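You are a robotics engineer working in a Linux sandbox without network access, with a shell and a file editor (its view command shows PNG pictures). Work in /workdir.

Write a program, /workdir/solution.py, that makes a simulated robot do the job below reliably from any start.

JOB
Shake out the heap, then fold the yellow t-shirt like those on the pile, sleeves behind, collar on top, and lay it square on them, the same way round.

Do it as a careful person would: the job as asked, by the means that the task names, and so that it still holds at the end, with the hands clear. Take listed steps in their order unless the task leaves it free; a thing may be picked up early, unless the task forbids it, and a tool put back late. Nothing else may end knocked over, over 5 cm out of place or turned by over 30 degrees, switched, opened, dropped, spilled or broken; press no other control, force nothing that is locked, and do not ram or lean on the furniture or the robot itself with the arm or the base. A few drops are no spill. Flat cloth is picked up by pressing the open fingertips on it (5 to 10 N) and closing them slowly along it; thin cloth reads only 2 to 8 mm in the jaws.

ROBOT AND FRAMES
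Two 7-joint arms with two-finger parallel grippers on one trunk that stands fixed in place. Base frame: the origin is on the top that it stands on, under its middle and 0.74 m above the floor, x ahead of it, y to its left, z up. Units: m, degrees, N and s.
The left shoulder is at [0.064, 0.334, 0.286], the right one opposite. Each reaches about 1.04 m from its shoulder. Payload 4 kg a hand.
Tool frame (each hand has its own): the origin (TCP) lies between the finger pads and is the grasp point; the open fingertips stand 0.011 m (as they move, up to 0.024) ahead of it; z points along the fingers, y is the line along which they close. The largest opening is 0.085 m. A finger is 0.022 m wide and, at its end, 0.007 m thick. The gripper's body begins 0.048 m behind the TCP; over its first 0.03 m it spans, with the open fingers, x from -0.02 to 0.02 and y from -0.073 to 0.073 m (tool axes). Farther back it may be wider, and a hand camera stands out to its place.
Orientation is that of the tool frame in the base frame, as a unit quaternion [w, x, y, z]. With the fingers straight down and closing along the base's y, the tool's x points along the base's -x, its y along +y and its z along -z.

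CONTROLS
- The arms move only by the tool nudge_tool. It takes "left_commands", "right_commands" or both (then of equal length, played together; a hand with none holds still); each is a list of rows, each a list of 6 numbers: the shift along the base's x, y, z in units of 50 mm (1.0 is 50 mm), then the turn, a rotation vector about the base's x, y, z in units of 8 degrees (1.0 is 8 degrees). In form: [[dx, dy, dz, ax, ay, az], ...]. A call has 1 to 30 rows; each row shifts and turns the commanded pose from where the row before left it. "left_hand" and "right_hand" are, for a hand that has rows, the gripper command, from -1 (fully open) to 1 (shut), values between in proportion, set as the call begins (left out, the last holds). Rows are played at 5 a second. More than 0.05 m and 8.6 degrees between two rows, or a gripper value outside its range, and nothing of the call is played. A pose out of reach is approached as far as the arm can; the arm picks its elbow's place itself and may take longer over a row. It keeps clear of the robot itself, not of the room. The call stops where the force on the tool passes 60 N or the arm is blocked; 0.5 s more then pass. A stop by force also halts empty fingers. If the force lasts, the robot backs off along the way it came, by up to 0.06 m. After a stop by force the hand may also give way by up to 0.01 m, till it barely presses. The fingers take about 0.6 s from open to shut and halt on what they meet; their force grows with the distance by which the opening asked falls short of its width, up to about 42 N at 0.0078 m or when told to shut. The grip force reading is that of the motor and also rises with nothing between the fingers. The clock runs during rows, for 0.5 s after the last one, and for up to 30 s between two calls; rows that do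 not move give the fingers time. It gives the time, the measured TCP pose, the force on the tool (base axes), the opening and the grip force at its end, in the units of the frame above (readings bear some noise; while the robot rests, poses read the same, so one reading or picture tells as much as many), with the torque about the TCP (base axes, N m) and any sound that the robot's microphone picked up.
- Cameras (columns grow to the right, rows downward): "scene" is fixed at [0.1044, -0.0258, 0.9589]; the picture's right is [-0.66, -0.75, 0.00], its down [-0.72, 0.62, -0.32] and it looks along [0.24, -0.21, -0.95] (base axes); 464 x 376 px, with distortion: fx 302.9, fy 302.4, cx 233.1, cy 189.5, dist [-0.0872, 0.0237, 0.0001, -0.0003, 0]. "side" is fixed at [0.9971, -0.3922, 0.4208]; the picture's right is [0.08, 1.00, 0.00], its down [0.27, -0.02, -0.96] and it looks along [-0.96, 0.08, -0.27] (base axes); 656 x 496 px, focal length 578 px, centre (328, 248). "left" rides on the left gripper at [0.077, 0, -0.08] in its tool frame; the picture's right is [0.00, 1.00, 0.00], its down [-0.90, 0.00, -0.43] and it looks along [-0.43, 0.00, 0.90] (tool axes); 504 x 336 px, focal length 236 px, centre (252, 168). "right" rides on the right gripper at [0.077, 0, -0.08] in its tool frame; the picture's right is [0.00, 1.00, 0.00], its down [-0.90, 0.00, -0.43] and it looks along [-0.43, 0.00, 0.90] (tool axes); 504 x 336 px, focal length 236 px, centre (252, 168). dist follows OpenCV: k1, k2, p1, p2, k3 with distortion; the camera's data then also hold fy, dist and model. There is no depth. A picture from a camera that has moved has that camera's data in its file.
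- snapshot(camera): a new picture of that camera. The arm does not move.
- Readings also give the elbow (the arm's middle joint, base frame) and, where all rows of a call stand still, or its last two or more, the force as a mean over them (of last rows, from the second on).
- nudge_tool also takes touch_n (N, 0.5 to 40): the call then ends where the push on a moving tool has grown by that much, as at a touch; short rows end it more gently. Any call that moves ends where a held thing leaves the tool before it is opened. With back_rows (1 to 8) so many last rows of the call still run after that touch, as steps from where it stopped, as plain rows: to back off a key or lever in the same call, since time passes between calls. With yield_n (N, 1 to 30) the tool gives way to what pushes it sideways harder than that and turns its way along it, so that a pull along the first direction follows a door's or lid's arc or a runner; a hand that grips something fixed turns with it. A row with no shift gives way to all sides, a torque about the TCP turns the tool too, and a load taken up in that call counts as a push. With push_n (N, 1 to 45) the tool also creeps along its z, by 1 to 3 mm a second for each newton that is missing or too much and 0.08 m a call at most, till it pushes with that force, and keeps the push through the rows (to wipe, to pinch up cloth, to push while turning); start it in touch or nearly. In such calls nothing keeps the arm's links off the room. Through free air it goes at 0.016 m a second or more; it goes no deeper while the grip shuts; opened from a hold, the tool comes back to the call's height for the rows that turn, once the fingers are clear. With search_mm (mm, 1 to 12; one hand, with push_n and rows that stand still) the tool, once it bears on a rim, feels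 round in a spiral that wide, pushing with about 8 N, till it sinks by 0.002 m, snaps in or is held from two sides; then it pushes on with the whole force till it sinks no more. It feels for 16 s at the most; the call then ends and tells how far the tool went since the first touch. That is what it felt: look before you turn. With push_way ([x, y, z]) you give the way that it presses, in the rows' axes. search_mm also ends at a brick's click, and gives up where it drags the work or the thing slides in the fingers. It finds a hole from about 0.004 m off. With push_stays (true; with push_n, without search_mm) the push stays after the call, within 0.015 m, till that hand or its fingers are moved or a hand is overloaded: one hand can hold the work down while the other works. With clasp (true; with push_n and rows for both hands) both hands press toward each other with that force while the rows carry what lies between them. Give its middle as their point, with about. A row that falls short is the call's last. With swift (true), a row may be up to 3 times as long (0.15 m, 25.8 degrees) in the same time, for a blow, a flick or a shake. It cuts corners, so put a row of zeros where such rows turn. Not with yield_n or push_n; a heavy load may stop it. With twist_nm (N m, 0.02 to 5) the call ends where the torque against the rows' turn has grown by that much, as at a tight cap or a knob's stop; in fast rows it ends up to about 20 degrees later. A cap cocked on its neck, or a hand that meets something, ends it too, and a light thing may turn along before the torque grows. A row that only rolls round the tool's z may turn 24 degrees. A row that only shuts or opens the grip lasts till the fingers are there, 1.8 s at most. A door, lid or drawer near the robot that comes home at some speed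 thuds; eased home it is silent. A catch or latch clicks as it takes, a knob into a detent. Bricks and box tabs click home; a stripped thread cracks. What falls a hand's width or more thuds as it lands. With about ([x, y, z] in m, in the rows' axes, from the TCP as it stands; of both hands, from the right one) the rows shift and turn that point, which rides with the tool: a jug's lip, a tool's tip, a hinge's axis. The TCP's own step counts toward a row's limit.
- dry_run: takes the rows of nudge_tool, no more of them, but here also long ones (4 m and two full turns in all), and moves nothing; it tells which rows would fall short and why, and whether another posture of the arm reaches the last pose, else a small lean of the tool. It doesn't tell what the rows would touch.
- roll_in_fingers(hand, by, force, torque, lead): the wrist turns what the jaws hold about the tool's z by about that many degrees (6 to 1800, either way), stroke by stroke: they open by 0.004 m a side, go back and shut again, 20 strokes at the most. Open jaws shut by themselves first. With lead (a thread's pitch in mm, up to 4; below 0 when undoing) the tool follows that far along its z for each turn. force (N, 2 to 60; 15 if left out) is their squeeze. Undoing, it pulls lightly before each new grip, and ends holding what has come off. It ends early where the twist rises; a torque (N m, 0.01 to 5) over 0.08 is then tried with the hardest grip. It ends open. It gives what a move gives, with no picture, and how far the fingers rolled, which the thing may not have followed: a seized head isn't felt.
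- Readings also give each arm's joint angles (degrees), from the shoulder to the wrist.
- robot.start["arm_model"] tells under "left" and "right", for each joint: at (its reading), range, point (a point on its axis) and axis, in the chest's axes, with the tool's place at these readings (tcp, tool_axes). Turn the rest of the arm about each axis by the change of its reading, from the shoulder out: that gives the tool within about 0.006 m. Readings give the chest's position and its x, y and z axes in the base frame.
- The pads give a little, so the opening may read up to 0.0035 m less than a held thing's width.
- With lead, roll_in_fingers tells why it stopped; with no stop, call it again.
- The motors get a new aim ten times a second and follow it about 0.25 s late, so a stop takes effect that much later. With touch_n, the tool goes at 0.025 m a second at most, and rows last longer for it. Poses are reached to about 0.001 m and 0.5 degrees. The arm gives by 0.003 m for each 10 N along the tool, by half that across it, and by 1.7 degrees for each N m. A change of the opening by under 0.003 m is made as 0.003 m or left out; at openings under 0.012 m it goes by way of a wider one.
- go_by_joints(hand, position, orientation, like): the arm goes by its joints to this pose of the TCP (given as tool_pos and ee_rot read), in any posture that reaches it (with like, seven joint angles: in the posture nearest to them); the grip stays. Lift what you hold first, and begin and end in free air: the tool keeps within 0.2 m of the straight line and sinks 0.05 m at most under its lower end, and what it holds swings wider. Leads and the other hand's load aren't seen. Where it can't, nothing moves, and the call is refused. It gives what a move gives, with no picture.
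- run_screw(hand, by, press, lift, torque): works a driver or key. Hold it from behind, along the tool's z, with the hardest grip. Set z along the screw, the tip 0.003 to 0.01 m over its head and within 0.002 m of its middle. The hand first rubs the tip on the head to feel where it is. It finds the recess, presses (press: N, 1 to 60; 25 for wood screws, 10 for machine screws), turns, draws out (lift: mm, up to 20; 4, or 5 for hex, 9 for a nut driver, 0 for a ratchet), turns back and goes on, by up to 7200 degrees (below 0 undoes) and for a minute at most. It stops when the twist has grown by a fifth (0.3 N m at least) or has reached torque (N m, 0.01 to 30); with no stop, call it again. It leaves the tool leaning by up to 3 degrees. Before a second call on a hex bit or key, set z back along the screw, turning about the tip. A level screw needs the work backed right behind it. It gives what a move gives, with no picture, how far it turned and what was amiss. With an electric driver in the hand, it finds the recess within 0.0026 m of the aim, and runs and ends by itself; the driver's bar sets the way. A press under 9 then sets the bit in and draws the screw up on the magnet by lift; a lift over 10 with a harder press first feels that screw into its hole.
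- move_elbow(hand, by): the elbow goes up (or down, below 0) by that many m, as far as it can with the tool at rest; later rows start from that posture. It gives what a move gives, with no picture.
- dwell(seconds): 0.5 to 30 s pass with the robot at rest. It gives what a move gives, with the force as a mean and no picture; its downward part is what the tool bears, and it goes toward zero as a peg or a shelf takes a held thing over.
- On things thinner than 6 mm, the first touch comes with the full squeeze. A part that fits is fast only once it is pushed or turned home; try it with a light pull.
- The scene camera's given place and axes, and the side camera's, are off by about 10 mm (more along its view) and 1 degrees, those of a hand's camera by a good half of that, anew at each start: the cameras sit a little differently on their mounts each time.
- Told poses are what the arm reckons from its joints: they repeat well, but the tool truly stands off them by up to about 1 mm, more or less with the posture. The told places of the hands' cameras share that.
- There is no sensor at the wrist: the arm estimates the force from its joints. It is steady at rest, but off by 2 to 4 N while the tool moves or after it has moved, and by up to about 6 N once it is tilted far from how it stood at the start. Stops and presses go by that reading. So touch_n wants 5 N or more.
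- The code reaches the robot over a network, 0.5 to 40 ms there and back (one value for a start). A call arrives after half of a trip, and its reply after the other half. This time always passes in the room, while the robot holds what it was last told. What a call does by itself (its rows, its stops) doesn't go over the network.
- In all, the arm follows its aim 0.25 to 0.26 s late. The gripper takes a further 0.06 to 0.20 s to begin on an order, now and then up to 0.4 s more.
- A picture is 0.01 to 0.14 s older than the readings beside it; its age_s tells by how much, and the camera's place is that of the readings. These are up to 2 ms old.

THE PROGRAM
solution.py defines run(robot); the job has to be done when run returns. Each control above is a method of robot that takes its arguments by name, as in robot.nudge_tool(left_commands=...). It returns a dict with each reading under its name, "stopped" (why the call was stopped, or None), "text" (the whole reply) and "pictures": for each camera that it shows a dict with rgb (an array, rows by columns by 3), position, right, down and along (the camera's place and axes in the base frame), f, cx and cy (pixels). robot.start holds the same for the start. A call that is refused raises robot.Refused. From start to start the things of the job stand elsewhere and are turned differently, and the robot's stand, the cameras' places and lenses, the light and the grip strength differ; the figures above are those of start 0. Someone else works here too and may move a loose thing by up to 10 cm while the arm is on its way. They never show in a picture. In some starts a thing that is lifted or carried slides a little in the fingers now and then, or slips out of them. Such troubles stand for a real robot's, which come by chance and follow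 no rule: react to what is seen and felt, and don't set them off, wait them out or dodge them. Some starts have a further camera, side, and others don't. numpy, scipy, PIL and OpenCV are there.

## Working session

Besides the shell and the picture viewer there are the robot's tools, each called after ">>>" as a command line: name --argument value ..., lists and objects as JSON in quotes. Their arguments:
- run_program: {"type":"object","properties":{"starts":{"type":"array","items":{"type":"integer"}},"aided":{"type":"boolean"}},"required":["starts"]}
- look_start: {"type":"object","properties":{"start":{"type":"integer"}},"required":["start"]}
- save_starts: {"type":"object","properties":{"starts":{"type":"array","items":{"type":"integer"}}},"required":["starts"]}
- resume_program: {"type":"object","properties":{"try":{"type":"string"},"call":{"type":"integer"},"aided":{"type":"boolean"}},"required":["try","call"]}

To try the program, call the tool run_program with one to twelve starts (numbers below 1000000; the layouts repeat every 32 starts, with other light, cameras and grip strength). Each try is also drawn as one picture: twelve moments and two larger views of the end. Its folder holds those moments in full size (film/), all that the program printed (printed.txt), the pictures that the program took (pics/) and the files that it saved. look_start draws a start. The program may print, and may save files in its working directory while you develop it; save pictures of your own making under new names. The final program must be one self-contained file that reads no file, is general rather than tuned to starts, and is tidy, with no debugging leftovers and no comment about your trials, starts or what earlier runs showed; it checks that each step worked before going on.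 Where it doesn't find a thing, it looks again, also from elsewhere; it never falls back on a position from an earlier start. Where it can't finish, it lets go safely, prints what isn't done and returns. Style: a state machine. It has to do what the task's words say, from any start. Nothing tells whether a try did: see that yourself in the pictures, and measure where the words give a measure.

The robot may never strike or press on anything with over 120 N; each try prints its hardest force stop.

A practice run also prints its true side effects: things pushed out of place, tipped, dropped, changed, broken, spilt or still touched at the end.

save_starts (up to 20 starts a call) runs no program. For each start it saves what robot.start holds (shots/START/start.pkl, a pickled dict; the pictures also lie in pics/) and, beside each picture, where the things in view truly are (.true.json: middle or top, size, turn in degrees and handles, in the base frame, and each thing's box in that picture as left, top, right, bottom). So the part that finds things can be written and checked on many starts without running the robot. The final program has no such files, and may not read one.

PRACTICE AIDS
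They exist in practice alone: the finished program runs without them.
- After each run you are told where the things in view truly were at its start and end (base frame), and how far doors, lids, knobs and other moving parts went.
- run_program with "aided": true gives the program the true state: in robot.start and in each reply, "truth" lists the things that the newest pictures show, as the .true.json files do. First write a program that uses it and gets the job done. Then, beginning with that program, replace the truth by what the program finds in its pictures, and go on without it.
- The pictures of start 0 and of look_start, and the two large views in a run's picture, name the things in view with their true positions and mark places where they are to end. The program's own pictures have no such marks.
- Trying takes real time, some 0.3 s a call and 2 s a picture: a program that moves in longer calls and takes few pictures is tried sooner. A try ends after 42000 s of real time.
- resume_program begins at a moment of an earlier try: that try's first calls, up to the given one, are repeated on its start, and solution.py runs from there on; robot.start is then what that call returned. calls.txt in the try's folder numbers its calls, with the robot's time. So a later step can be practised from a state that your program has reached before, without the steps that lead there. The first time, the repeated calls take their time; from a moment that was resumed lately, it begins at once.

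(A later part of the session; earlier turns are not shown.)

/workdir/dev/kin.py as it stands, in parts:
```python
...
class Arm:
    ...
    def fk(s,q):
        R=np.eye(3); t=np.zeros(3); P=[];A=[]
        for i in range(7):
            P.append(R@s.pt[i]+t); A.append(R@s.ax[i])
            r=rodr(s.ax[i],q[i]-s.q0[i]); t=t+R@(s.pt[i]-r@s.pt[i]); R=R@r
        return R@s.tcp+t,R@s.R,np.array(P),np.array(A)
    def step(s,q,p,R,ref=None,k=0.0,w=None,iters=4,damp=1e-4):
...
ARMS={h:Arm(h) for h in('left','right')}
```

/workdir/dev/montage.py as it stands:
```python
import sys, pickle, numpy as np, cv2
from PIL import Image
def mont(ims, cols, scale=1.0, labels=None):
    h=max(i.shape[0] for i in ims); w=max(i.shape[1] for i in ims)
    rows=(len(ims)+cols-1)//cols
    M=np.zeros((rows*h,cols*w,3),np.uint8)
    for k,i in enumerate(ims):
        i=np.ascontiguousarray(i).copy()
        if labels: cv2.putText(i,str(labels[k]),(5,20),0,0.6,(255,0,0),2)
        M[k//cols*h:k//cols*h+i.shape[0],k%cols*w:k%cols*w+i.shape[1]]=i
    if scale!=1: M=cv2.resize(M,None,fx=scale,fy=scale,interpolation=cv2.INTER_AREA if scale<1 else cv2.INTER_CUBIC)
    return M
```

```bash
cd /workdir; cat > dev/base.py <<'E'
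import time, pickle
import numpy as np
import cv2
from scipy import ndimage
from scipy.spatial.transform import Rotation as Rot

SIDES = ("left", "right")
R0 = Rot.from_quat([1, 0, 0, 0])
BASE = {"left": np.array([0.06, 0.33]), "right": np.array([0.06, -0.33])}
LOGF = open('log.txt','w')
def say(*a):
    print(*a,file=LOGF,flush=True)

def orient(yaw, tx, ty):
    return Rot.from_rotvec([ty, -tx, 0], degrees=True) * Rot.from_euler("z", yaw, degrees=True) * R0

def angles(R, near):
    z=R.apply([0,0,1]); a=np.degrees(np.arccos(np.clip(-z[2],-1,1)))
    t=z[:2]/max(np.linalg.norm(z[:2]),1e-9)*a
    x=(Rot.from_rotvec([t[1],-t[0],0],degrees=True).inv()*R).apply([1,0,0]); yaw=np.degrees(np.arctan2(x[1],x[0]))
    return np.r_[near+(yaw-near+180)%360-180,t]

def P(x, y, z, yaw=0.0, tx=0.0, ty=0.0):
    return np.array([x, y, z, yaw, tx, ty], float)

def view_pose(eye, target, yaw=0.0):
    eye=np.array(eye,float); a=np.array(target,float)-eye; a/=np.linalg.norm(a)
    d=-np.array([np.cos(np.radians(yaw)),np.sin(np.radians(yaw)),0]); d-=a*(d@a); d/=np.linalg.norm(d)
    C=np.array([[0,1,0],[-0.9035,0,-0.4286],[-0.4286,0,0.9035]]).T
    R=Rot.from_matrix(np.array([np.cross(d,a),d,a]).T@C.T)
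    return np.r_[eye-R.apply([0.077,0,-0.08]),angles(R,yaw)]

def yellow(rgb):
    f=cv2.GaussianBlur(rgb.astype(np.float32),(0,0),0.6)+6
    y=np.log(f[...,1]/f[...,2]); r=np.log(f[...,0]/f[...,1])
    m=(y-1.5*np.abs(r-0.15)>0.5)|((f[...,1]>225)&(y>0.15)&(y>3.5*r)&(r>-0.05))
    return m

RES=0.002; X0,Y0=-0.1,-0.65; NX,NY=425,650
def ortho(pic,img,z=0.004):
    x,y=np.meshgrid(X0+RES*np.arange(NX),Y0+RES*np.arange(NY),indexing='ij')
    d=np.stack([x,y,np.full_like(x,z)],-1)-pic['position']
    w=np.maximum(d@pic['along'],1e-3)
    return cv2.remap(img,(pic['cx']+pic['f']*(d@pic['right'])/w).astype(np.float32),(pic['cy']+pic['f']*(d@pic['down'])/w).astype(np.float32),cv2.INTER_LINEAR)

def shirt_map(pic,z=0.004):
    m=ortho(pic,yellow(pic['rgb']).astype(np.float32),z)>0.5
    m=ndimage.binary_opening(m,iterations=2)
    l,n=ndimage.label(m)
    if n==0: return m
    return ndimage.binary_fill_holes(l==1+np.argmax(np.bincount(l.ravel())[1:]))

def pts_of(m):
    return np.argwhere(m)*RES+[X0,Y0]

def G(w): return float(np.clip(1-2*w/0.085,-1,1))

class Bot:
    def __init__(s, robot):
        s.robot=robot; s.last=robot.start; s.log=[]; s.n=0; s.t0=time.time(); s.truth=None
    def pos(s,h): return np.array(s.last[h+"_tool_pos"],float)
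    def rot(s,h):
        w,x,y,z=s.last[h+"_ee_rot"]; return Rot.from_quat([x,y,z,w])
    def pose(s,h):
        d=s.pos(h)[:2]-BASE[h]; az=np.degrees(np.arctan2(d[1],d[0]))
        return np.r_[s.pos(h),angles(s.rot(h),az+s.last[h+'_joint angles'][6]*(1 if h=='right' else -1))]
    def note(s,r,tag=''):
        if 'left_tool_pos' in r: s.last=r
        s.n+=1
        say(s.n,tag,'t',r.get('time'),'real %.0f'%(time.time()-s.t0),'stop',r.get('stopped'))
        for h in SIDES: say('     ',h[0],np.round(s.pose(h)[:3],3).tolist(),np.round(s.pose(h)[3:]).tolist(),r.get(h+'_opening'),r.get(h+'_ft_force'),[round(v) for v in r.get(h+'_joint angles')])
        for l in r['text'].split('\n'):
            if not l.startswith(('time','left','right','chest')): say('      #',l)
        return r
    def nudge(s,tag='',**k):
        return s.note(s.robot.nudge_tool(**k),tag)
    def play(s,paths,tag='',**k):
        n=len(next(iter(paths.values()))); rows={}
        for h,path in paths.items():
            p,R=s.pos(h),s.rot(h); out=[]
            for q in path:
                Q=orient(*q[3:]); out.append([float(v) for v in np.r_[(q[:3]-p)/0.05,(Q*R.inv()).as_rotvec(degrees=True)/8]]); p,R=q[:3],Q
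            rows[h]=out
        for i in range(0,n,30):
            r=s.nudge(tag,**{h+"_commands":v[i:i+30] for h,v in rows.items()},**k)
            if r['stopped']: break
        return r
    def move(s,left=None,right=None,step=0.09,turn=20,lg=None,rg=None,minrows=1,tag='move',**k):
        goals={h:np.atleast_2d(g) for h,g in (("left",left),("right",right)) if g is not None}
        cur={h:s.pose(h) for h in goals}; paths={h:[] for h in goals}
        if 'touch_n' in k or 'push_n' in k: step,turn=min(step,0.045),8
        elif step>0.049 or turn>8: k['swift']=True
        for j in range(max(len(g) for g in goals.values())):
            n=minrows; to={h:g[min(j,len(g)-1)] for h,g in goals.items()}
            for h in goals:
                d=to[h]-cur[h]; n=max(n,int(np.ceil(max(np.linalg.norm(d[:3])/step,np.linalg.norm(d[3:])/turn))))
            for h in goals:
                paths[h]+=[cur[h]+(to[h]-cur[h])*(i+1)/n for i in range(n)]; cur[h]=to[h]
        if lg is not None: k['left_hand']=lg
        if rg is not None: k['right_hand']=rg
        return s.play(paths,tag,**k)
    def grip(s,h,g,n=1,**k):
        hs=SIDES if h=='both' else (h,)
        for x in hs: k[x+"_commands"]=[[0]*6]*n; k[x+"_hand"]=g
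        return s.nudge('grip',**k)
    def snap(s,c,tag=''):
        r=s.robot.snapshot(camera=c)
        s.n+=1
        say(s.n,'snap',c,tag)
        for t in r.get('truth') or []:
            if 'yellow t' in t['name']: s.truth=t; say('      truth',t['own_corners'],t['neck'],t['lies_open'],t['top_z'])
        s.log.append((tag,c,r['pictures'][c],r.get('truth'),{k:v for k,v in s.last.items() if k not in('pictures','text')}))
        s.save()
        return r['pictures'][c]
    def save(s):
        pickle.dump(s.log,open('log.pkl','wb'))
E
cat > dev/exp3.py <<'E'
WATCH=view_pose([0.55,-0.58,0.42],[0.47,-0.25,0.0],0)
def tail(b,u):
    pic=b.snap('right','tail'); p=pts_of(shirt_map(pic))
    if len(p)==0: return np.array([0.45,-0.25])
    d=-(p@u); tip=p[d>d.max()-0.006].mean(0)
    near=p[np.linalg.norm(p-tip,axis=1)<0.04].mean(0)
    v=(near-tip)/np.linalg.norm(near-tip)
    say('tip',tip,v)
    return tip+0.018*v
def pinch(b,h,xy,yaw,pre=[]):
    o='lg' if h=='left' else 'rg'
    b.move(**{h:pre+[P(*xy,0.09,yaw),P(*xy,0.034,yaw)],o:G(0.05)})
    b.grip(h,G(0.05),3,push_n=7)
    b.grip(h,1,2,push_n=7)
def run(robot):
    b=Bot(robot)
    b.move(left=P(0.42,0.0,0.3,-70),right=WATCH)
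    p=pts_of(shirt_map(b.snap('right','heap'),0.04)); c=p.mean(0) if len(p) else np.array([0.31,-0.15])
    b.move(left=[P(*c,0.2,-70),P(*c,0.075,-70)])
    b.move(left=P(*c,0.075,-70),lg=1,minrows=3)
    u=np.array([-0.5,0.866]); T=np.array([0.48,-0.27]); yaw=-60
    for k,top in enumerate([0.5,0.67,0.67]):
        tilt=-u*(35 if k==0 else 60)
        up=P(*T,top,yaw,*tilt)
        path=[up]
        if k==0: path+=[up-P(0,0,0.08),up,up-P(0,0,0.08),up]
        b.move(left=path+[up,up,up])
        b.snap('side','hang%d'%k); b.snap('right','hang')
        end=P(*(T+u*0.36),top-0.36,yaw,*(tilt/2))
        b.move(left=end,step=0.06)
        xy=tail(b,u)
        if k<2:
            low=P(*(T+u*0.38),0.05,yaw)
            b.move(left=low)
            b.move(left=low,lg=G(0.05),minrows=2)
            b.move(left=low+P(0,0,0.13))
            xy=tail(b,u)
            pinch(b,'left',xy,yaw,[P(*xy,0.18,yaw)])
        else:
            pinch(b,'right',xy,30)
    b.move(left=P(0.62,0.14,0.45,-20,30,0),right=P(0.62,-0.38,0.45,20,30,0),step=0.06)
    for i in range(4):
        b.snap('side','stretch'); b.snap('scene','stretch')
        if i<3: b.move(left=b.pose('left')+P(0,0.02,0))
    print('done')
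E
cat > dev/kmock.py <<'E'
import sys,pickle,os; sys.path.insert(0,'/workdir/dev')
from kin import *
class Refused(Exception): pass
class KMock:
    Refused=Refused
    def __init__(s,start):
        st=pickle.load(open(f'/workdir/shots/{start}/start.pkl','rb'))
        s.q={h:np.radians(st[h+'_joint angles']) for h in ARMS}; s.t=0; s.st=st
        s.start=dict(st); s.op={h:0.085 for h in ARMS}
    def read(s,text=''):
        r={'time':round(s.t,1),'stopped':None,'text':text,'pictures':{}}
        for h,A in ARMS.items():
            p,R,P,_=A.fk(s.q[h]); x,y,z,w=Rot.from_matrix(R).as_quat()
            r.update({h+'_tool_pos':list(p),h+'_ee_rot':[w,x,y,z],h+'_joint angles':list(np.degrees(s.q[h])),h+'_opening':s.op[h],h+'_ft_force':[0,0,0],h+'_elbow':list(P[3])})
        return r
    def nudge_tool(s,**k):
        txt='';n=0
        for h,A in ARMS.items():
            rows=k.get(h+'_commands')
            if not rows: continue
            n=len(rows); p,R,_,_=A.fk(s.q[h]); worst=0; m=3 if k.get('swift') else 1
            for r in rows:
                r=np.array(r,float); assert np.linalg.norm(r[:3])<=m and np.linalg.norm(r[3:])*8<=8.6*m,r
                p=p+r[:3]*0.05; R=Rot.from_rotvec(r[3:]*8,degrees=True).as_matrix()@R
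                s.q[h]=A.step(s.q[h],p,R,iters=6); x,Q,_,_=A.fk(s.q[h])
                worst=max(worst,np.linalg.norm(x-p)+0.3*Rot.from_matrix(R@Q.T).magnitude())
            if worst>0.003: txt+='SHORT %s %.3f '%(h,worst)
        s.t+=0.2*n+0.5
        return s.read(txt)
    def snapshot(s,camera):
        p=dict(s.st['pictures'][camera]); p['rgb']=p['rgb']*0
        return {'pictures':{camera:p}}
if __name__=='__main__':
    src=open('/workdir/solution.py').read(); os.makedirs('/tmp/k',exist_ok=True); os.chdir('/tmp/k')
    g={}; exec(src,g); g['run'](KMock(int(sys.argv[1]))); print(open('log.txt').read())
E
cat dev/base.py dev/exp3.py > solution.py; python3 dev/kmock.py 3 | grep -v "#\ *$" | sed 's/ 0.085 \[0, 0, 0\]//' | awk '/^      r/{if($0==p)next; p=$0} {print}' | cut -c1-110
```

```text
done
1 move t 2.3 real 0 stop None
      l [0.42, -0.0, 0.3] [-70.0, 0.0, 0.0] [59, 26, 27, 76, -12, 81, 38]
      r [0.5, -0.519, 0.343] [-6.0, 18.0, 37.0] [-54, 30, -11, 75, -33, 90, 41]
2 snap right heap
3 move t 3.8 real 0 stop None
      l [0.31, -0.15, 0.075] [-70.0, 0.0, -0.0] [74, 46, 21, 85, -19, 53, 22]
4 move t 4.9 real 0 stop None
      l [0.31, -0.15, 0.075] [-70.0, 0.0, 0.0] [74, 46, 21, 85, -19, 53, 22]
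5 move t 8.0 real 0 stop None
      l [0.48, -0.27, 0.5] [-60.0, 17.0, -30.0] [58, 42, 26, 19, -27, 86, 10]
6 snap side hang0
7 snap right hang
8 move t 10.3 real 0 stop None
      l [0.3, 0.042, 0.14] [-60.0, 9.0, -15.0] [64, 15, 21, 131, -29, 20, 41]
9 snap right tail
10 move t 11.2 real 0 stop None
      l [0.29, 0.059, 0.05] [-60.0, -0.0, -0.0] [66, 33, 23, 124, -26, 28, 37]
11 move t 12.1 real 0 stop None
      l [0.29, 0.059, 0.05] [-60.0, 0.0, -0.0] [66, 33, 23, 124, -26, 28, 37]
12 move t 13.0 real 0 stop None
      l [0.29, 0.059, 0.18] [-60.0, 0.0, 0.0] [77, 17, 35, 115, -13, 51, 24]
13 snap right tail
14 move t 14.7 real 0 stop None
      l [0.45, -0.25, 0.034] [-60.0, 0.0, -0.0] [63, 71, 29, 36, -28, 77, 13]
15 grip t 15.8 real 0 stop None
      l [0.45, -0.25, 0.034] [-60.0, 0.0, -0.0] [63, 71, 29, 36, -28, 77, 13]
16 grip t 16.7 real 0 stop None
      l [0.45, -0.25, 0.034] [-60.0, 0.0, -0.0] [63, 71, 29, 36, -28, 77, 13]
17 move t 19.4 real 0 stop None
      l [0.48, -0.27, 0.67] [-60.0, 30.0, -52.0] [62, 29, 32, 30, -33, 65, 15]
18 snap side hang1
19 snap right hang
20 move t 21.7 real 0 stop None
      l [0.3, 0.042, 0.31] [-60.0, 15.0, -26.0] [80, -12, 30, 123, 0, 38, 11]
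21 snap right tail
22 move t 22.8 real 0 stop None
      l [0.29, 0.059, 0.05] [-60.0, 0.0, 0.0] [74, 35, 33, 124, -37, 31, 47]
23 move t 23.7 real 0 stop None
      l [0.29, 0.059, 0.05] [-60.0, 0.0, -0.0] [74, 35, 33, 124, -37, 31, 47]
24 move t 24.6 real 0 stop None
      l [0.29, 0.059, 0.18] [-60.0, 0.0, 0.0] [87, 20, 49, 115, -19, 53, 31]
25 snap right tail
26 move t 26.3 real 0 stop None
      l [0.45, -0.25, 0.034] [-60.0, 0.0, -0.0] [66, 72, 39, 36, -37, 79, 16]
27 grip t 27.4 real 1 stop None
      l [0.45, -0.25, 0.034] [-60.0, 0.0, -0.0] [66, 72, 39, 36, -37, 79, 16]
28 grip t 28.3 real 1 stop None
      l [0.45, -0.25, 0.034] [-60.0, 0.0, -0.0] [66, 72, 39, 36, -37, 79, 16]
29 move t 31.0 real 1 stop None
      l [0.48, -0.27, 0.67] [-60.0, 30.0, -52.0] [66, 30, 45, 30, -43, 67, 17]
30 snap side hang2
31 snap right hang
32 move t 33.3 real 1 stop None
      l [0.3, 0.042, 0.31] [-60.0, 15.0, -26.0] [94, -14, 41, 123, 8, 38, 3]
33 snap right tail
34 move t 35.0 real 1 stop None
      l [0.3, 0.042, 0.31] [-60.0, 15.0, -26.0] [94, -14, 41, 123, 8, 38, 3]
      r [0.45, -0.25, 0.034] [30.0, 0.0, -0.0] [6, 37, -7, 115, 9, 28, 10]
35 grip t 36.1 real 1 stop None
      l [0.3, 0.042, 0.31] [-60.0, 15.0, -26.0] [94, -14, 41, 123, 8, 38, 3]
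36 grip t 37.0 real 1 stop None
      l [0.3, 0.042, 0.31] [-60.0, 15.0, -26.0] [94, -14, 41, 123, 8, 38, 3]
37 move t 39.1 real 1 stop None
      l [0.62, 0.14, 0.45] [-20.0, 30.0, -0.0] [62, 26, 65, 67, -22, 71, 16]
      r [0.62, -0.38, 0.45] [20.0, 30.0, 0.0] [-13, 13, -7, 73, -1, 64, 26]
38 snap side stretch
39 snap scene stretch
40 move t 39.8 real 1 stop None
      l [0.62, 0.16, 0.45] [-20.0, 30.0, -0.0] [61, 25, 65, 68, -22, 70, 18]
41 snap side stretch
42 snap scene stretch
43 move t 40.5 real 1 stop None
      l [0.62, 0.18, 0.45] [-20.0, 30.0, -0.0] [60, 23, 66, 70, -22, 69, 20]
44 snap side stretch
45 snap scene stretch
46 move t 41.2 real 1 stop None
      l [0.62, 0.2, 0.45] [-20.0, 30.0, -0.0] [58, 22, 66, 71, -22, 69, 22]
47 snap side stretch
48 snap scene stretch
grep: warning: stray \ before white space
```

```bash
cd /workdir; python3 - <<'E'
s=open('dev/exp3.py').read()
s=s.replace("u=np.array([-0.5,0.866]); T=np.array([0.48,-0.27])","u=np.array([-0.6,0.8]); T=np.array([0.47,-0.28])")
a=s.index("    b.move(left=P(0.62,0.14")
s=s[:a]+'''    b.move(left=P(0.55,0.08,0.45,-20,30,0),right=P(0.55,-0.38,0.45,20,30,0),step=0.06)
    f=lambda: b.last['right_ft_force'][1]-b.last['left_ft_force'][1]
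    f0=f()
    for i in range(6):
        b.snap('side','stretch')
        b.move(left=b.pose('left')+P(0,0.025,0))
        if f()-f0>10: break
    b.snap('side','stretch'); b.snap('scene','stretch')
    l,r=b.pose('left'),b.pose('right')
    b.move(left=[l+P(-0.2,0,-0.03),l+P(0.03,0,-0.36)],right=[r+P(-0.2,0,-0.03),r+P(0.03,0,-0.36)],step=0.06)
    b.snap('side','laid'); b.snap('scene','laid'); b.snap('left','laid'); b.snap('right','laid')
    print('done')
'''
open('dev/exp3.py','w').write(s)
E
cat dev/base.py dev/exp3.py > solution.py; python3 dev/kmock.py 3 | tail -9
```

```text
52 move t 46.0 real 1 stop None
      l [0.58, 0.23, 0.09] [-20.0, 30.0, -0.0] 0.085 [0, 0, 0] [24, 34, 12, 119, -33, -2, 37]
      r [0.58, -0.38, 0.09] [20.0, 30.0, 0.0] 0.085 [0, 0, 0] [-15, 33, -10, 120, -18, -3, 47]
      # 
53 snap side laid
54 snap scene laid
55 snap left laid
56 snap right laid
```

>>> run_program --starts '[0,2,3,9]' --aided true

```text
start 0: the program ran to its end; ended at 60 s after 52 calls; force stops 0; side effects: tw tee is still touched; picture: runs/006_start0/film.png
truly, at the start (base frame, m): yellow t-shirt middle [0.324, -0.142, 0.035], its own corners (two of the hem, then the upper outer ends) [[0.243, -0.138, 0.002], [0.319, -0.119, 0.001], [0.341, -0.24, 0.001], [0.263, -0.069, 0.003]], the middle of its top edge [0.415, -0.195, 0.002], 17% lying open; blue plug middle [0.345, -0.614, 0.006], turned 90.0 degrees; red plug middle [0.307, -0.626, 0.006], turned 90.0 degrees; yellow plug middle [0.269, -0.614, 0.006], turned 90.0 degrees; brown plug middle [0.231, -0.626, 0.006], turned 90.0 degrees; green plug middle [0.193, -0.602, 0.006], turned 90.0 degrees
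truly, at the end (base frame, m): yellow t-shirt middle [0.565, -0.055, 0.05], its own corners (two of the hem, then the upper outer ends) [[0.498, -0.031, 0.056], [0.604, 0.149, 0.071], [0.595, 0.169, 0.063], [0.595, -0.376, 0.063]], the middle of its top edge [0.525, -0.109, 0.02], 25% lying open; folded blue t-shirt middle [0.375, 0.314, 0.031], turned 90.0 degrees; folded green t-shirt middle [0.367, 0.311, 0.01], turned 87.0 degrees; blue plug middle [0.345, -0.614, 0.006], turned 90.0 degrees; red plug middle [0.307, -0.626, 0.006], turned 90.0 degrees; yellow plug middle [0.269, -0.614, 0.006], turned 90.0 degrees; brown plug middle [0.231, -0.626, 0.006], turned 90.0 degrees
done

start 2: the program ran to its end; ended at 61 s after 50 calls; force stops 0; side effects: tw tee is still touched; picture: runs/006_start2/film.png
truly, at the start (base frame, m): yellow t-shirt middle [0.325, -0.164, 0.037], its own corners (two of the hem, then the upper outer ends) [[0.337, -0.232, 0.002], [0.307, -0.188, 0.002], [0.315, -0.054, 0.001], [0.388, -0.178, 0.005]], the middle of its top edge [0.331, -0.13, 0.058], 16% lying open; blue plug middle [0.345, -0.614, 0.006], turned 90.0 degrees; red plug middle [0.307, -0.626, 0.006], turned 90.0 degrees; yellow plug middle [0.269, -0.614, 0.006], turned 90.0 degrees; brown plug middle [0.231, -0.626, 0.006], turned 90.0 degrees; green plug middle [0.193, -0.602, 0.006], turned 90.0 degrees
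truly, at the end (base frame, m): yellow t-shirt middle [0.536, -0.117, 0.03], its own corners (two of the hem, then the upper outer ends) [[0.354, -0.273, 0.002], [0.375, 0.049, 0.007], [0.612, 0.142, 0.086], [0.586, -0.375, 0.07]], the middle of its top edge [0.634, -0.132, 0.038], 58% lying open; folded blue t-shirt middle [0.344, 0.289, 0.031], turned 72.0 degrees; folded green t-shirt middle [0.334, 0.288, 0.01], turned 69.0 degrees; blue plug middle [0.345, -0.614, 0.006], turned 90.0 degrees; red plug middle [0.307, -0.626, 0.006], turned 90.0 degrees; yellow plug middle [0.269, -0.614, 0.006], turned 90.0 degrees; brown plug middle [0.231, -0.626, 0.006], turned 90.0 degrees
done

start 3: the program ran to its end; ended at 61 s after 56 calls; force stops 0; side effects: tw tee is still touched; picture: runs/006_start3/film.png
truly, at the start (base frame, m): yellow t-shirt middle [0.305, -0.14, 0.037], its own corners (two of the hem, then the upper outer ends) [[0.293, -0.072, 0.002], [0.323, -0.117, 0.002], [0.315, -0.25, 0.001], [0.242, -0.126, 0.005]], the middle of its top edge [0.298, -0.174, 0.058], 16% lying open; blue plug middle [0.345, -0.614, 0.006], turned 90.0 degrees; red plug middle [0.307, -0.626, 0.006], turned 90.0 degrees; yellow plug middle [0.269, -0.614, 0.006], turned 90.0 degrees; brown plug middle [0.231, -0.626, 0.006], turned 90.0 degrees; green plug middle [0.193, -0.602, 0.006], turned 90.0 degrees
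truly, at the end (base frame, m): yellow t-shirt middle [0.469, 0.231, 0.046], its own corners (two of the hem, then the upper outer ends) [[0.564, 0.226, -0.065], [0.441, 0.257, 0.043], [0.598, 0.223, 0.062], [0.584, 0.21, -0.001]], the middle of its top edge [0.439, 0.283, 0.067], 21% lying open; folded blue t-shirt middle [0.37, 0.315, 0.031], turned 93.0 degrees; folded green t-shirt middle [0.36, 0.308, 0.01], turned 90.0 degrees; blue plug middle [0.345, -0.614, 0.006], turned 90.0 degrees; red plug middle [0.307, -0.626, 0.006], turned 90.0 degrees; yellow plug middle [0.269, -0.614, 0.006], turned 90.0 degrees; brown plug middle [0.231, -0.626, 0.006], turned 90.0 degrees
done

start 9: the program ran to its end; ended at 66 s after 48 calls; force stops 0; side effects: tw tee is still touched; picture: runs/006_start9/film.png
truly, at the start (base frame, m): yellow t-shirt middle [0.306, -0.162, 0.035], its own corners (two of the hem, then the upper outer ends) [[0.387, -0.167, 0.002], [0.311, -0.185, 0.001], [0.289, -0.064, 0.001], [0.367, -0.235, 0.003]], the middle of its top edge [0.215, -0.109, 0.002], 17% lying open; blue plug middle [0.345, -0.614, 0.006], turned 90.0 degrees; red plug middle [0.307, -0.626, 0.006], turned 90.0 degrees; yellow plug middle [0.269, -0.614, 0.006], turned 90.0 degrees; brown plug middle [0.231, -0.626, 0.006], turned 90.0 degrees; green plug middle [0.193, -0.602, 0.006], turned 90.0 degrees
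truly, at the end (base frame, m): yellow t-shirt middle [0.58, -0.075, 0.045], its own corners (two of the hem, then the upper outer ends) [[0.539, -0.067, 0.001], [0.603, 0.116, 0.083], [0.589, 0.121, 0.102], [0.608, -0.371, 0.072]], the middle of its top edge [0.565, -0.117, 0.001], 21% lying open; folded blue t-shirt middle [0.329, 0.34, 0.031], turned 88.0 degrees; folded green t-shirt middle [0.32, 0.339, 0.01], turned 86.0 degrees; red plug middle [0.307, -0.626, 0.006], turned 90.0 degrees; yellow plug middle [0.269, -0.614, 0.006], turned 90.0 degrees; brown plug middle [0.231, -0.626, 0.006], turned 90.0 degrees
done
```

```bash
cd /workdir; cat > dev/show.py <<'E'
import sys,glob; sys.path.insert(0,'/workdir/dev')
from montage import *
# usage: show.py out cols scale run:idx,idx ...
out,cols,scale=sys.argv[1],int(sys.argv[2]),float(sys.argv[3]); ims=[];lab=[]
for a in sys.argv[4:]:
    run,_,sel=a.partition(':'); L=pickle.load(open(glob.glob(f'/workdir/runs/{run}')[0]+'/log.pkl','rb'))
    if sel and sel[0] in '-0123456789': idx=[int(i) for i in sel.split(',')]
    else: idx=[i for i,l in enumerate(L) if not sel or any(x in l[0]+' '+l[1] for x in sel.split(','))]
    for i in idx:
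        im=L[i][2]['rgb']; ims.append(cv2.resize(im,None,fx=504/im.shape[1],fy=504/im.shape[1],interpolation=cv2.INTER_AREA)); lab.append(f'{run[-2:]} {i} {L[i][0]}')
Image.fromarray(mont(ims,cols,scale,lab)).save(f'/workdir/view/{out}.png')
E
python3 dev/show.py a 6 0.62 006_start0:1,3,4,5,7,8,9,11,-6,-3,-2,-1 006_start2:1,3,4,5,7,8,9,11,-6,-3,-2,-1; python3 dev/show.py b 6 0.62 006_start3:1,3,4,5,7,8,9,11,-6,-3,-2,-1 006_start9:1,3,4,5,7,8,9,11,-6,-3,-2,-1; grep -v "^      r" runs/006_start2/log.txt | cut -c1-150 | sed 's/stop None//' | head -130
```

```text
1 move t 3.1 real 12 
      l [0.419, 0.0, 0.3] [-70.0, -0.0, 0.0] 0.0853 [0.9, 1.6, -1.2] [54, 26, 19, 76, -8, 80, 35]
2 snap right heap
      truth [[0.337, -0.232, 0.002], [0.307, -0.188, 0.002], [0.315, -0.054, 0.001], [0.388, -0.178, 0.005]] [0.331, -0.13, 0.058] 0.16 0.119
3 move t 4.8 real 45 
      l [0.326, -0.155, 0.074] [-70.0, 0.0, 0.0] 0.0853 [0.1, 2.6, -0.2] [69, 47, 13, 82, -12, 53, 18]
4 move t 6.0 real 106 
      l [0.326, -0.155, 0.075] [-70.0, 0.0, 0.0] 0.0424 [-0.3, 2.3, -1.0] [69, 46, 13, 82, -12, 53, 18]
5 move t 11.6 real 365 
      l [0.47, -0.28, 0.5] [-60.0, 21.0, -28.0] 0.0067 [0.8, 2.6, -2.3] [60, 43, 19, 16, -15, 86, 6]
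6 snap side hang0
      truth [[0.531, -0.355, 0.141], [0.501, -0.316, 0.165], [0.444, -0.269, 0.349], [0.548, -0.294, 0.263]] [0.474, -0.257, 0.434] 0.1 0.526
7 snap right hang
      truth [[0.531, -0.354, 0.141], [0.5, -0.316, 0.165], [0.444, -0.269, 0.349], [0.548, -0.294, 0.263]] [0.474, -0.257, 0.434] 0.11 0.526
8 move t 14.6 real 492 
      l [0.255, 0.009, 0.14] [-60.0, 11.0, -14.0] 0.0067 [2.9, 2.2, -0.5] [73, 14, 15, 132, -7, 17, 8]
9 snap right tail
      truth [[0.441, -0.243, 0.014], [0.394, -0.181, 0.003], [0.24, 0.017, 0.001], [0.4, -0.101, 0.007]] [0.24, 0.058, 0.064] 0.24 0.165
tip [ 0.43451282 -0.23502564] [-0.73353135  0.67965562]
10 move t 15.7 real 534 
      l [0.242, 0.024, 0.049] [-60.0, -0.0, 0.0] 0.0067 [1.7, 1.0, -0.7] [68, 32, 12, 123, -14, 26, 15]
11 move t 17.1 real 578 
      l [0.242, 0.023, 0.051] [-60.0, -0.0, 0.0] 0.0504 [1.9, 1.8, 0.3] [68, 32, 12, 123, -14, 27, 15]
12 move t 18.0 real 606 
      l [0.242, 0.025, 0.18] [-60.0, -0.0, -0.0] 0.0504 [0.4, 0.7, -0.2] [70, 16, 13, 114, -5, 50, 6]
13 snap right tail
      truth [[0.441, -0.242, 0.014], [0.393, -0.179, 0.003], [0.242, 0.017, 0.001], [0.402, -0.097, 0.008]] [0.244, 0.085, 0.002] 0.29 0.073
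tip [ 0.43525   -0.2340625] [-0.72240504  0.69147014]
14 move t 20.5 real 634 
      l [0.422, -0.222, 0.033] [-60.0, -0.0, 0.0] 0.0504 [1.4, 0.2, -0.8] [61, 63, 11, 52, -11, 66, 9]
15 grip t 21.6 real 669 
      l [0.423, -0.222, 0.024] [-60.0, -0.0, 0.0] 0.0504 [0.3, 2.7, 0.7] [60, 64, 11, 52, -11, 65, 9]
16 grip t 24.9 real 838 
      l [0.422, -0.225, 0.026] [-61.0, -0.0, -0.0] 0.0048 [-1.1, 0.1, 7.3] [60, 64, 10, 52, -11, 65, 9]
17 move t 27.7 real 1005 
      l [0.471, -0.277, 0.665] [-59.0, 36.0, -47.0] 0.0048 [2.0, 2.2, -2.6] [62, 28, 13, 31, -5, 62, 5]
18 snap side hang1
      truth [[0.49, -0.297, 0.685], [0.551, -0.332, 0.368], [0.5, -0.274, 0.128], [0.525, -0.277, 0.324]] [0.52, -0.217, 0.199] 0.08 0.685
19 snap right hang
      truth [[0.49, -0.297, 0.685], [0.552, -0.332, 0.369], [0.501, -0.274, 0.128], [0.526, -0.277, 0.324]] [0.52, -0.217, 0.199] 0.09 0.685
20 move t 30.4 real 1148 
      l [0.253, 0.007, 0.31] [-60.0, 18.0, -24.0] 0.0048 [3.6, 0.5, -3.7] [74, -10, 10, 122, 12, 38, -12]
21 snap right tail
      truth [[0.276, -0.018, 0.313], [0.343, -0.012, 0.053], [0.404, -0.163, 0.005], [0.307, -0.032, 0.045]] [0.4, -0.044, 0.002] 0.18 0.313
tip [ 0.40717241 -0.15248276] [-0.75227498  0.65884927]
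22 move t 31.7 real 1232 
      l [0.243, 0.025, 0.05] [-60.0, 0.0, -0.0] 0.0048 [0.4, 0.8, 0.5] [64, 32, 7, 123, -9, 26, 10]
23 move t 33.1 real 1313 
      l [0.242, 0.024, 0.05] [-60.0, -0.0, 0.0] 0.05 [0.8, 1.1, 0.0] [64, 32, 7, 123, -9, 26, 10]
24 move t 34.1 real 1346 
      l [0.242, 0.024, 0.181] [-60.0, -0.0, -0.0] 0.0504 [0.0, 1.0, -1.3] [70, 16, 13, 114, -5, 50, 6]
25 snap right tail
      truth [[0.258, -0.001, 0.049], [0.319, 0.0, 0.051], [0.404, -0.161, 0.005], [0.287, -0.026, 0.037]] [0.4, -0.044, 0.002] 0.24 0.083
tip [ 0.40813333 -0.14953333] [-0.78164843  0.62371927]
26 move t 36.6 real 1420 
      l [0.394, -0.138, 0.035] [-60.0, 0.0, 0.0] 0.0504 [0.9, 2.4, 0.3] [60, 52, 11, 77, -11, 52, 13]
27 grip t 37.7 real 1455 
      l [0.394, -0.139, 0.026] [-60.0, 0.0, 0.0] 0.0504 [0.0, 3.2, -1.2] [60, 53, 11, 78, -11, 51, 14]
28 grip t 39.4 real 1536 
      l [0.394, -0.139, 0.025] [-60.0, 0.0, 0.0] 0.0023 [0.3, 3.4, 7.5] [60, 53, 11, 78, -11, 50, 14]
29 move t 43.0 real 1710 
      l [0.47, -0.279, 0.664] [-60.0, 36.0, -48.0] 0.0023 [0.1, 1.9, -2.0] [62, 28, 14, 31, -6, 62, 6]
30 snap side hang2
      truth [[0.439, -0.286, 0.105], [0.405, -0.243, 0.282], [0.491, -0.302, 0.673], [0.485, -0.36, 0.146]] [0.566, -0.314, 0.396] 0.09 0.678
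31 snap right hang
      truth [[0.437, -0.286, 0.106], [0.403, -0.243, 0.283], [0.49, -0.301, 0.673], [0.485, -0.357, 0.145]] [0.566, -0.312, 0.396] 0.09 0.678
32 move t 45.5 real 1800 
      l [0.254, 0.009, 0.311] [-60.0, 18.0, -24.0] 0.0023 [0.7, 2.3, -0.1] [76, -10, 11, 123, 12, 38, -13]
33 snap right tail
      truth [[0.38, -0.167, 0.01], [0.284, -0.02, 0.004], [0.275, -0.015, 0.303], [0.335, -0.225, 0.004]] [0.312, -0.006, 0.048] 0.18 0.314
tip [ 0.33832432 -0.22535135] [-0.46377771  0.8859516 ]
34 move t 48.3 real 1908 
      l [0.254, 0.008, 0.31] [-60.0, 18.0, -24.0] 0.0023 [1.1, 2.4, -1.5] [76, -10, 11, 122, 12, 38, -12]
35 grip t 49.5 real 1958 
      l [0.254, 0.008, 0.31] [-60.0, 18.0, -24.0] 0.0023 [1.2, 2.3, -1.6] [76, -10, 11, 122, 12, 38, -12]
36 grip t 52.4 real 2139 
      l [0.254, 0.008, 0.31] [-60.0, 18.0, -24.0] 0.0023 [1.2, 2.4, -1.6] [76, -10, 11, 122, 12, 38, -12]
37 move t 54.9 real 2252 
      l [0.55, 0.08, 0.449] [-20.0, 30.0, -0.0] 0.0023 [0.0, -0.6, -2.1] [57, 15, 30, 72, 8, 69, -11]
38 snap side stretch
      truth [[0.554, -0.311, 0.071], [0.577, 0.008, 0.091], [0.581, 0.075, 0.444], [0.556, -0.384, 0.43]] [0.589, -0.168, 0.344] 0.17 0.454
39 move t 55.7 real 2288 
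      l [0.55, 0.103, 0.45] [-20.0, 30.0, -0.0] 0.0027 [-0.8, -3.4, -1.3] [56, 13, 30, 74, 8, 68, -9]
40 snap side stretch
      truth [[0.561, -0.296, 0.08], [0.565, 0.022, 0.1], [0.581, 0.099, 0.444], [0.555, -0.383, 0.43]] [0.581, -0.156, 0.357] 0.17 0.454
41 move t 56.4 real 2330 
      l [0.549, 0.125, 0.45] [-21.0, 30.0, -1.0] 0.0027 [0.3, -4.8, -2.4] [54, 11, 30, 77, 7, 66, -7]
42 snap side stretch
      truth [[0.557, -0.282, 0.089], [0.535, 0.031, 0.106], [0.58, 0.121, 0.444], [0.555, -0.38, 0.431]] [0.593, -0.144, 0.377] 0.19 0.454
43 move t 57.1 real 2371 
      l [0.55, 0.147, 0.45] [-21.0, 30.0, -1.0] 0.0032 [-1.5, -9.8, -1.3] [52, 9, 30, 79, 6, 65, -4]
44 snap side stretch
      truth [[0.562, -0.268, 0.097], [0.555, 0.042, 0.114], [0.58, 0.143, 0.443], [0.556, -0.376, 0.431]] [0.602, -0.133, 0.397] 0.2 0.454
45 snap scene stretch
      truth [[0.562, -0.267, 0.097], [0.554, 0.043, 0.114], [0.58, 0.143, 0.443], [0.556, -0.376, 0.431]] [0.603, -0.133, 0.399] 0.2 0.454
46 move t 60.7 real 2536 
      l [0.581, 0.146, 0.092] [-21.0, 30.0, -1.0] 0.0032 [0.0, -9.9, -1.4] [39, 36, 18, 114, 16, 4, -22]
47 snap side laid
      truth [[0.354, -0.273, 0.002], [0.375, 0.049, 0.007], [0.612, 0.142, 0.086], [0.586, -0.375, 0.07]] [0.636, -0.133, 0.044] 0.59 0.097
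48 snap scene laid
      truth [[0.354, -0.273, 0.002], [0.375, 0.049, 0.007], [0.612, 0.142, 0.086], [0.586, -0.375, 0.07]] [0.635, -0.132, 0.043] 0.58 0.097
49 snap left laid
      truth [[0.354, -0.273, 0.002], [0.375, 0.049, 0.007], [0.612, 0.142, 0.086], [0.586, -0.375, 0.07]] [0.634, -0.132, 0.041] 0.58 0.097
50 snap right laid
      truth [[0.354, -0.273, 0.002], [0.375, 0.049, 0.007], [0.612, 0.142, 0.086], [0.586, -0.375, 0.07]] [0.634, -0.132, 0.038] 0.58 0.097
```

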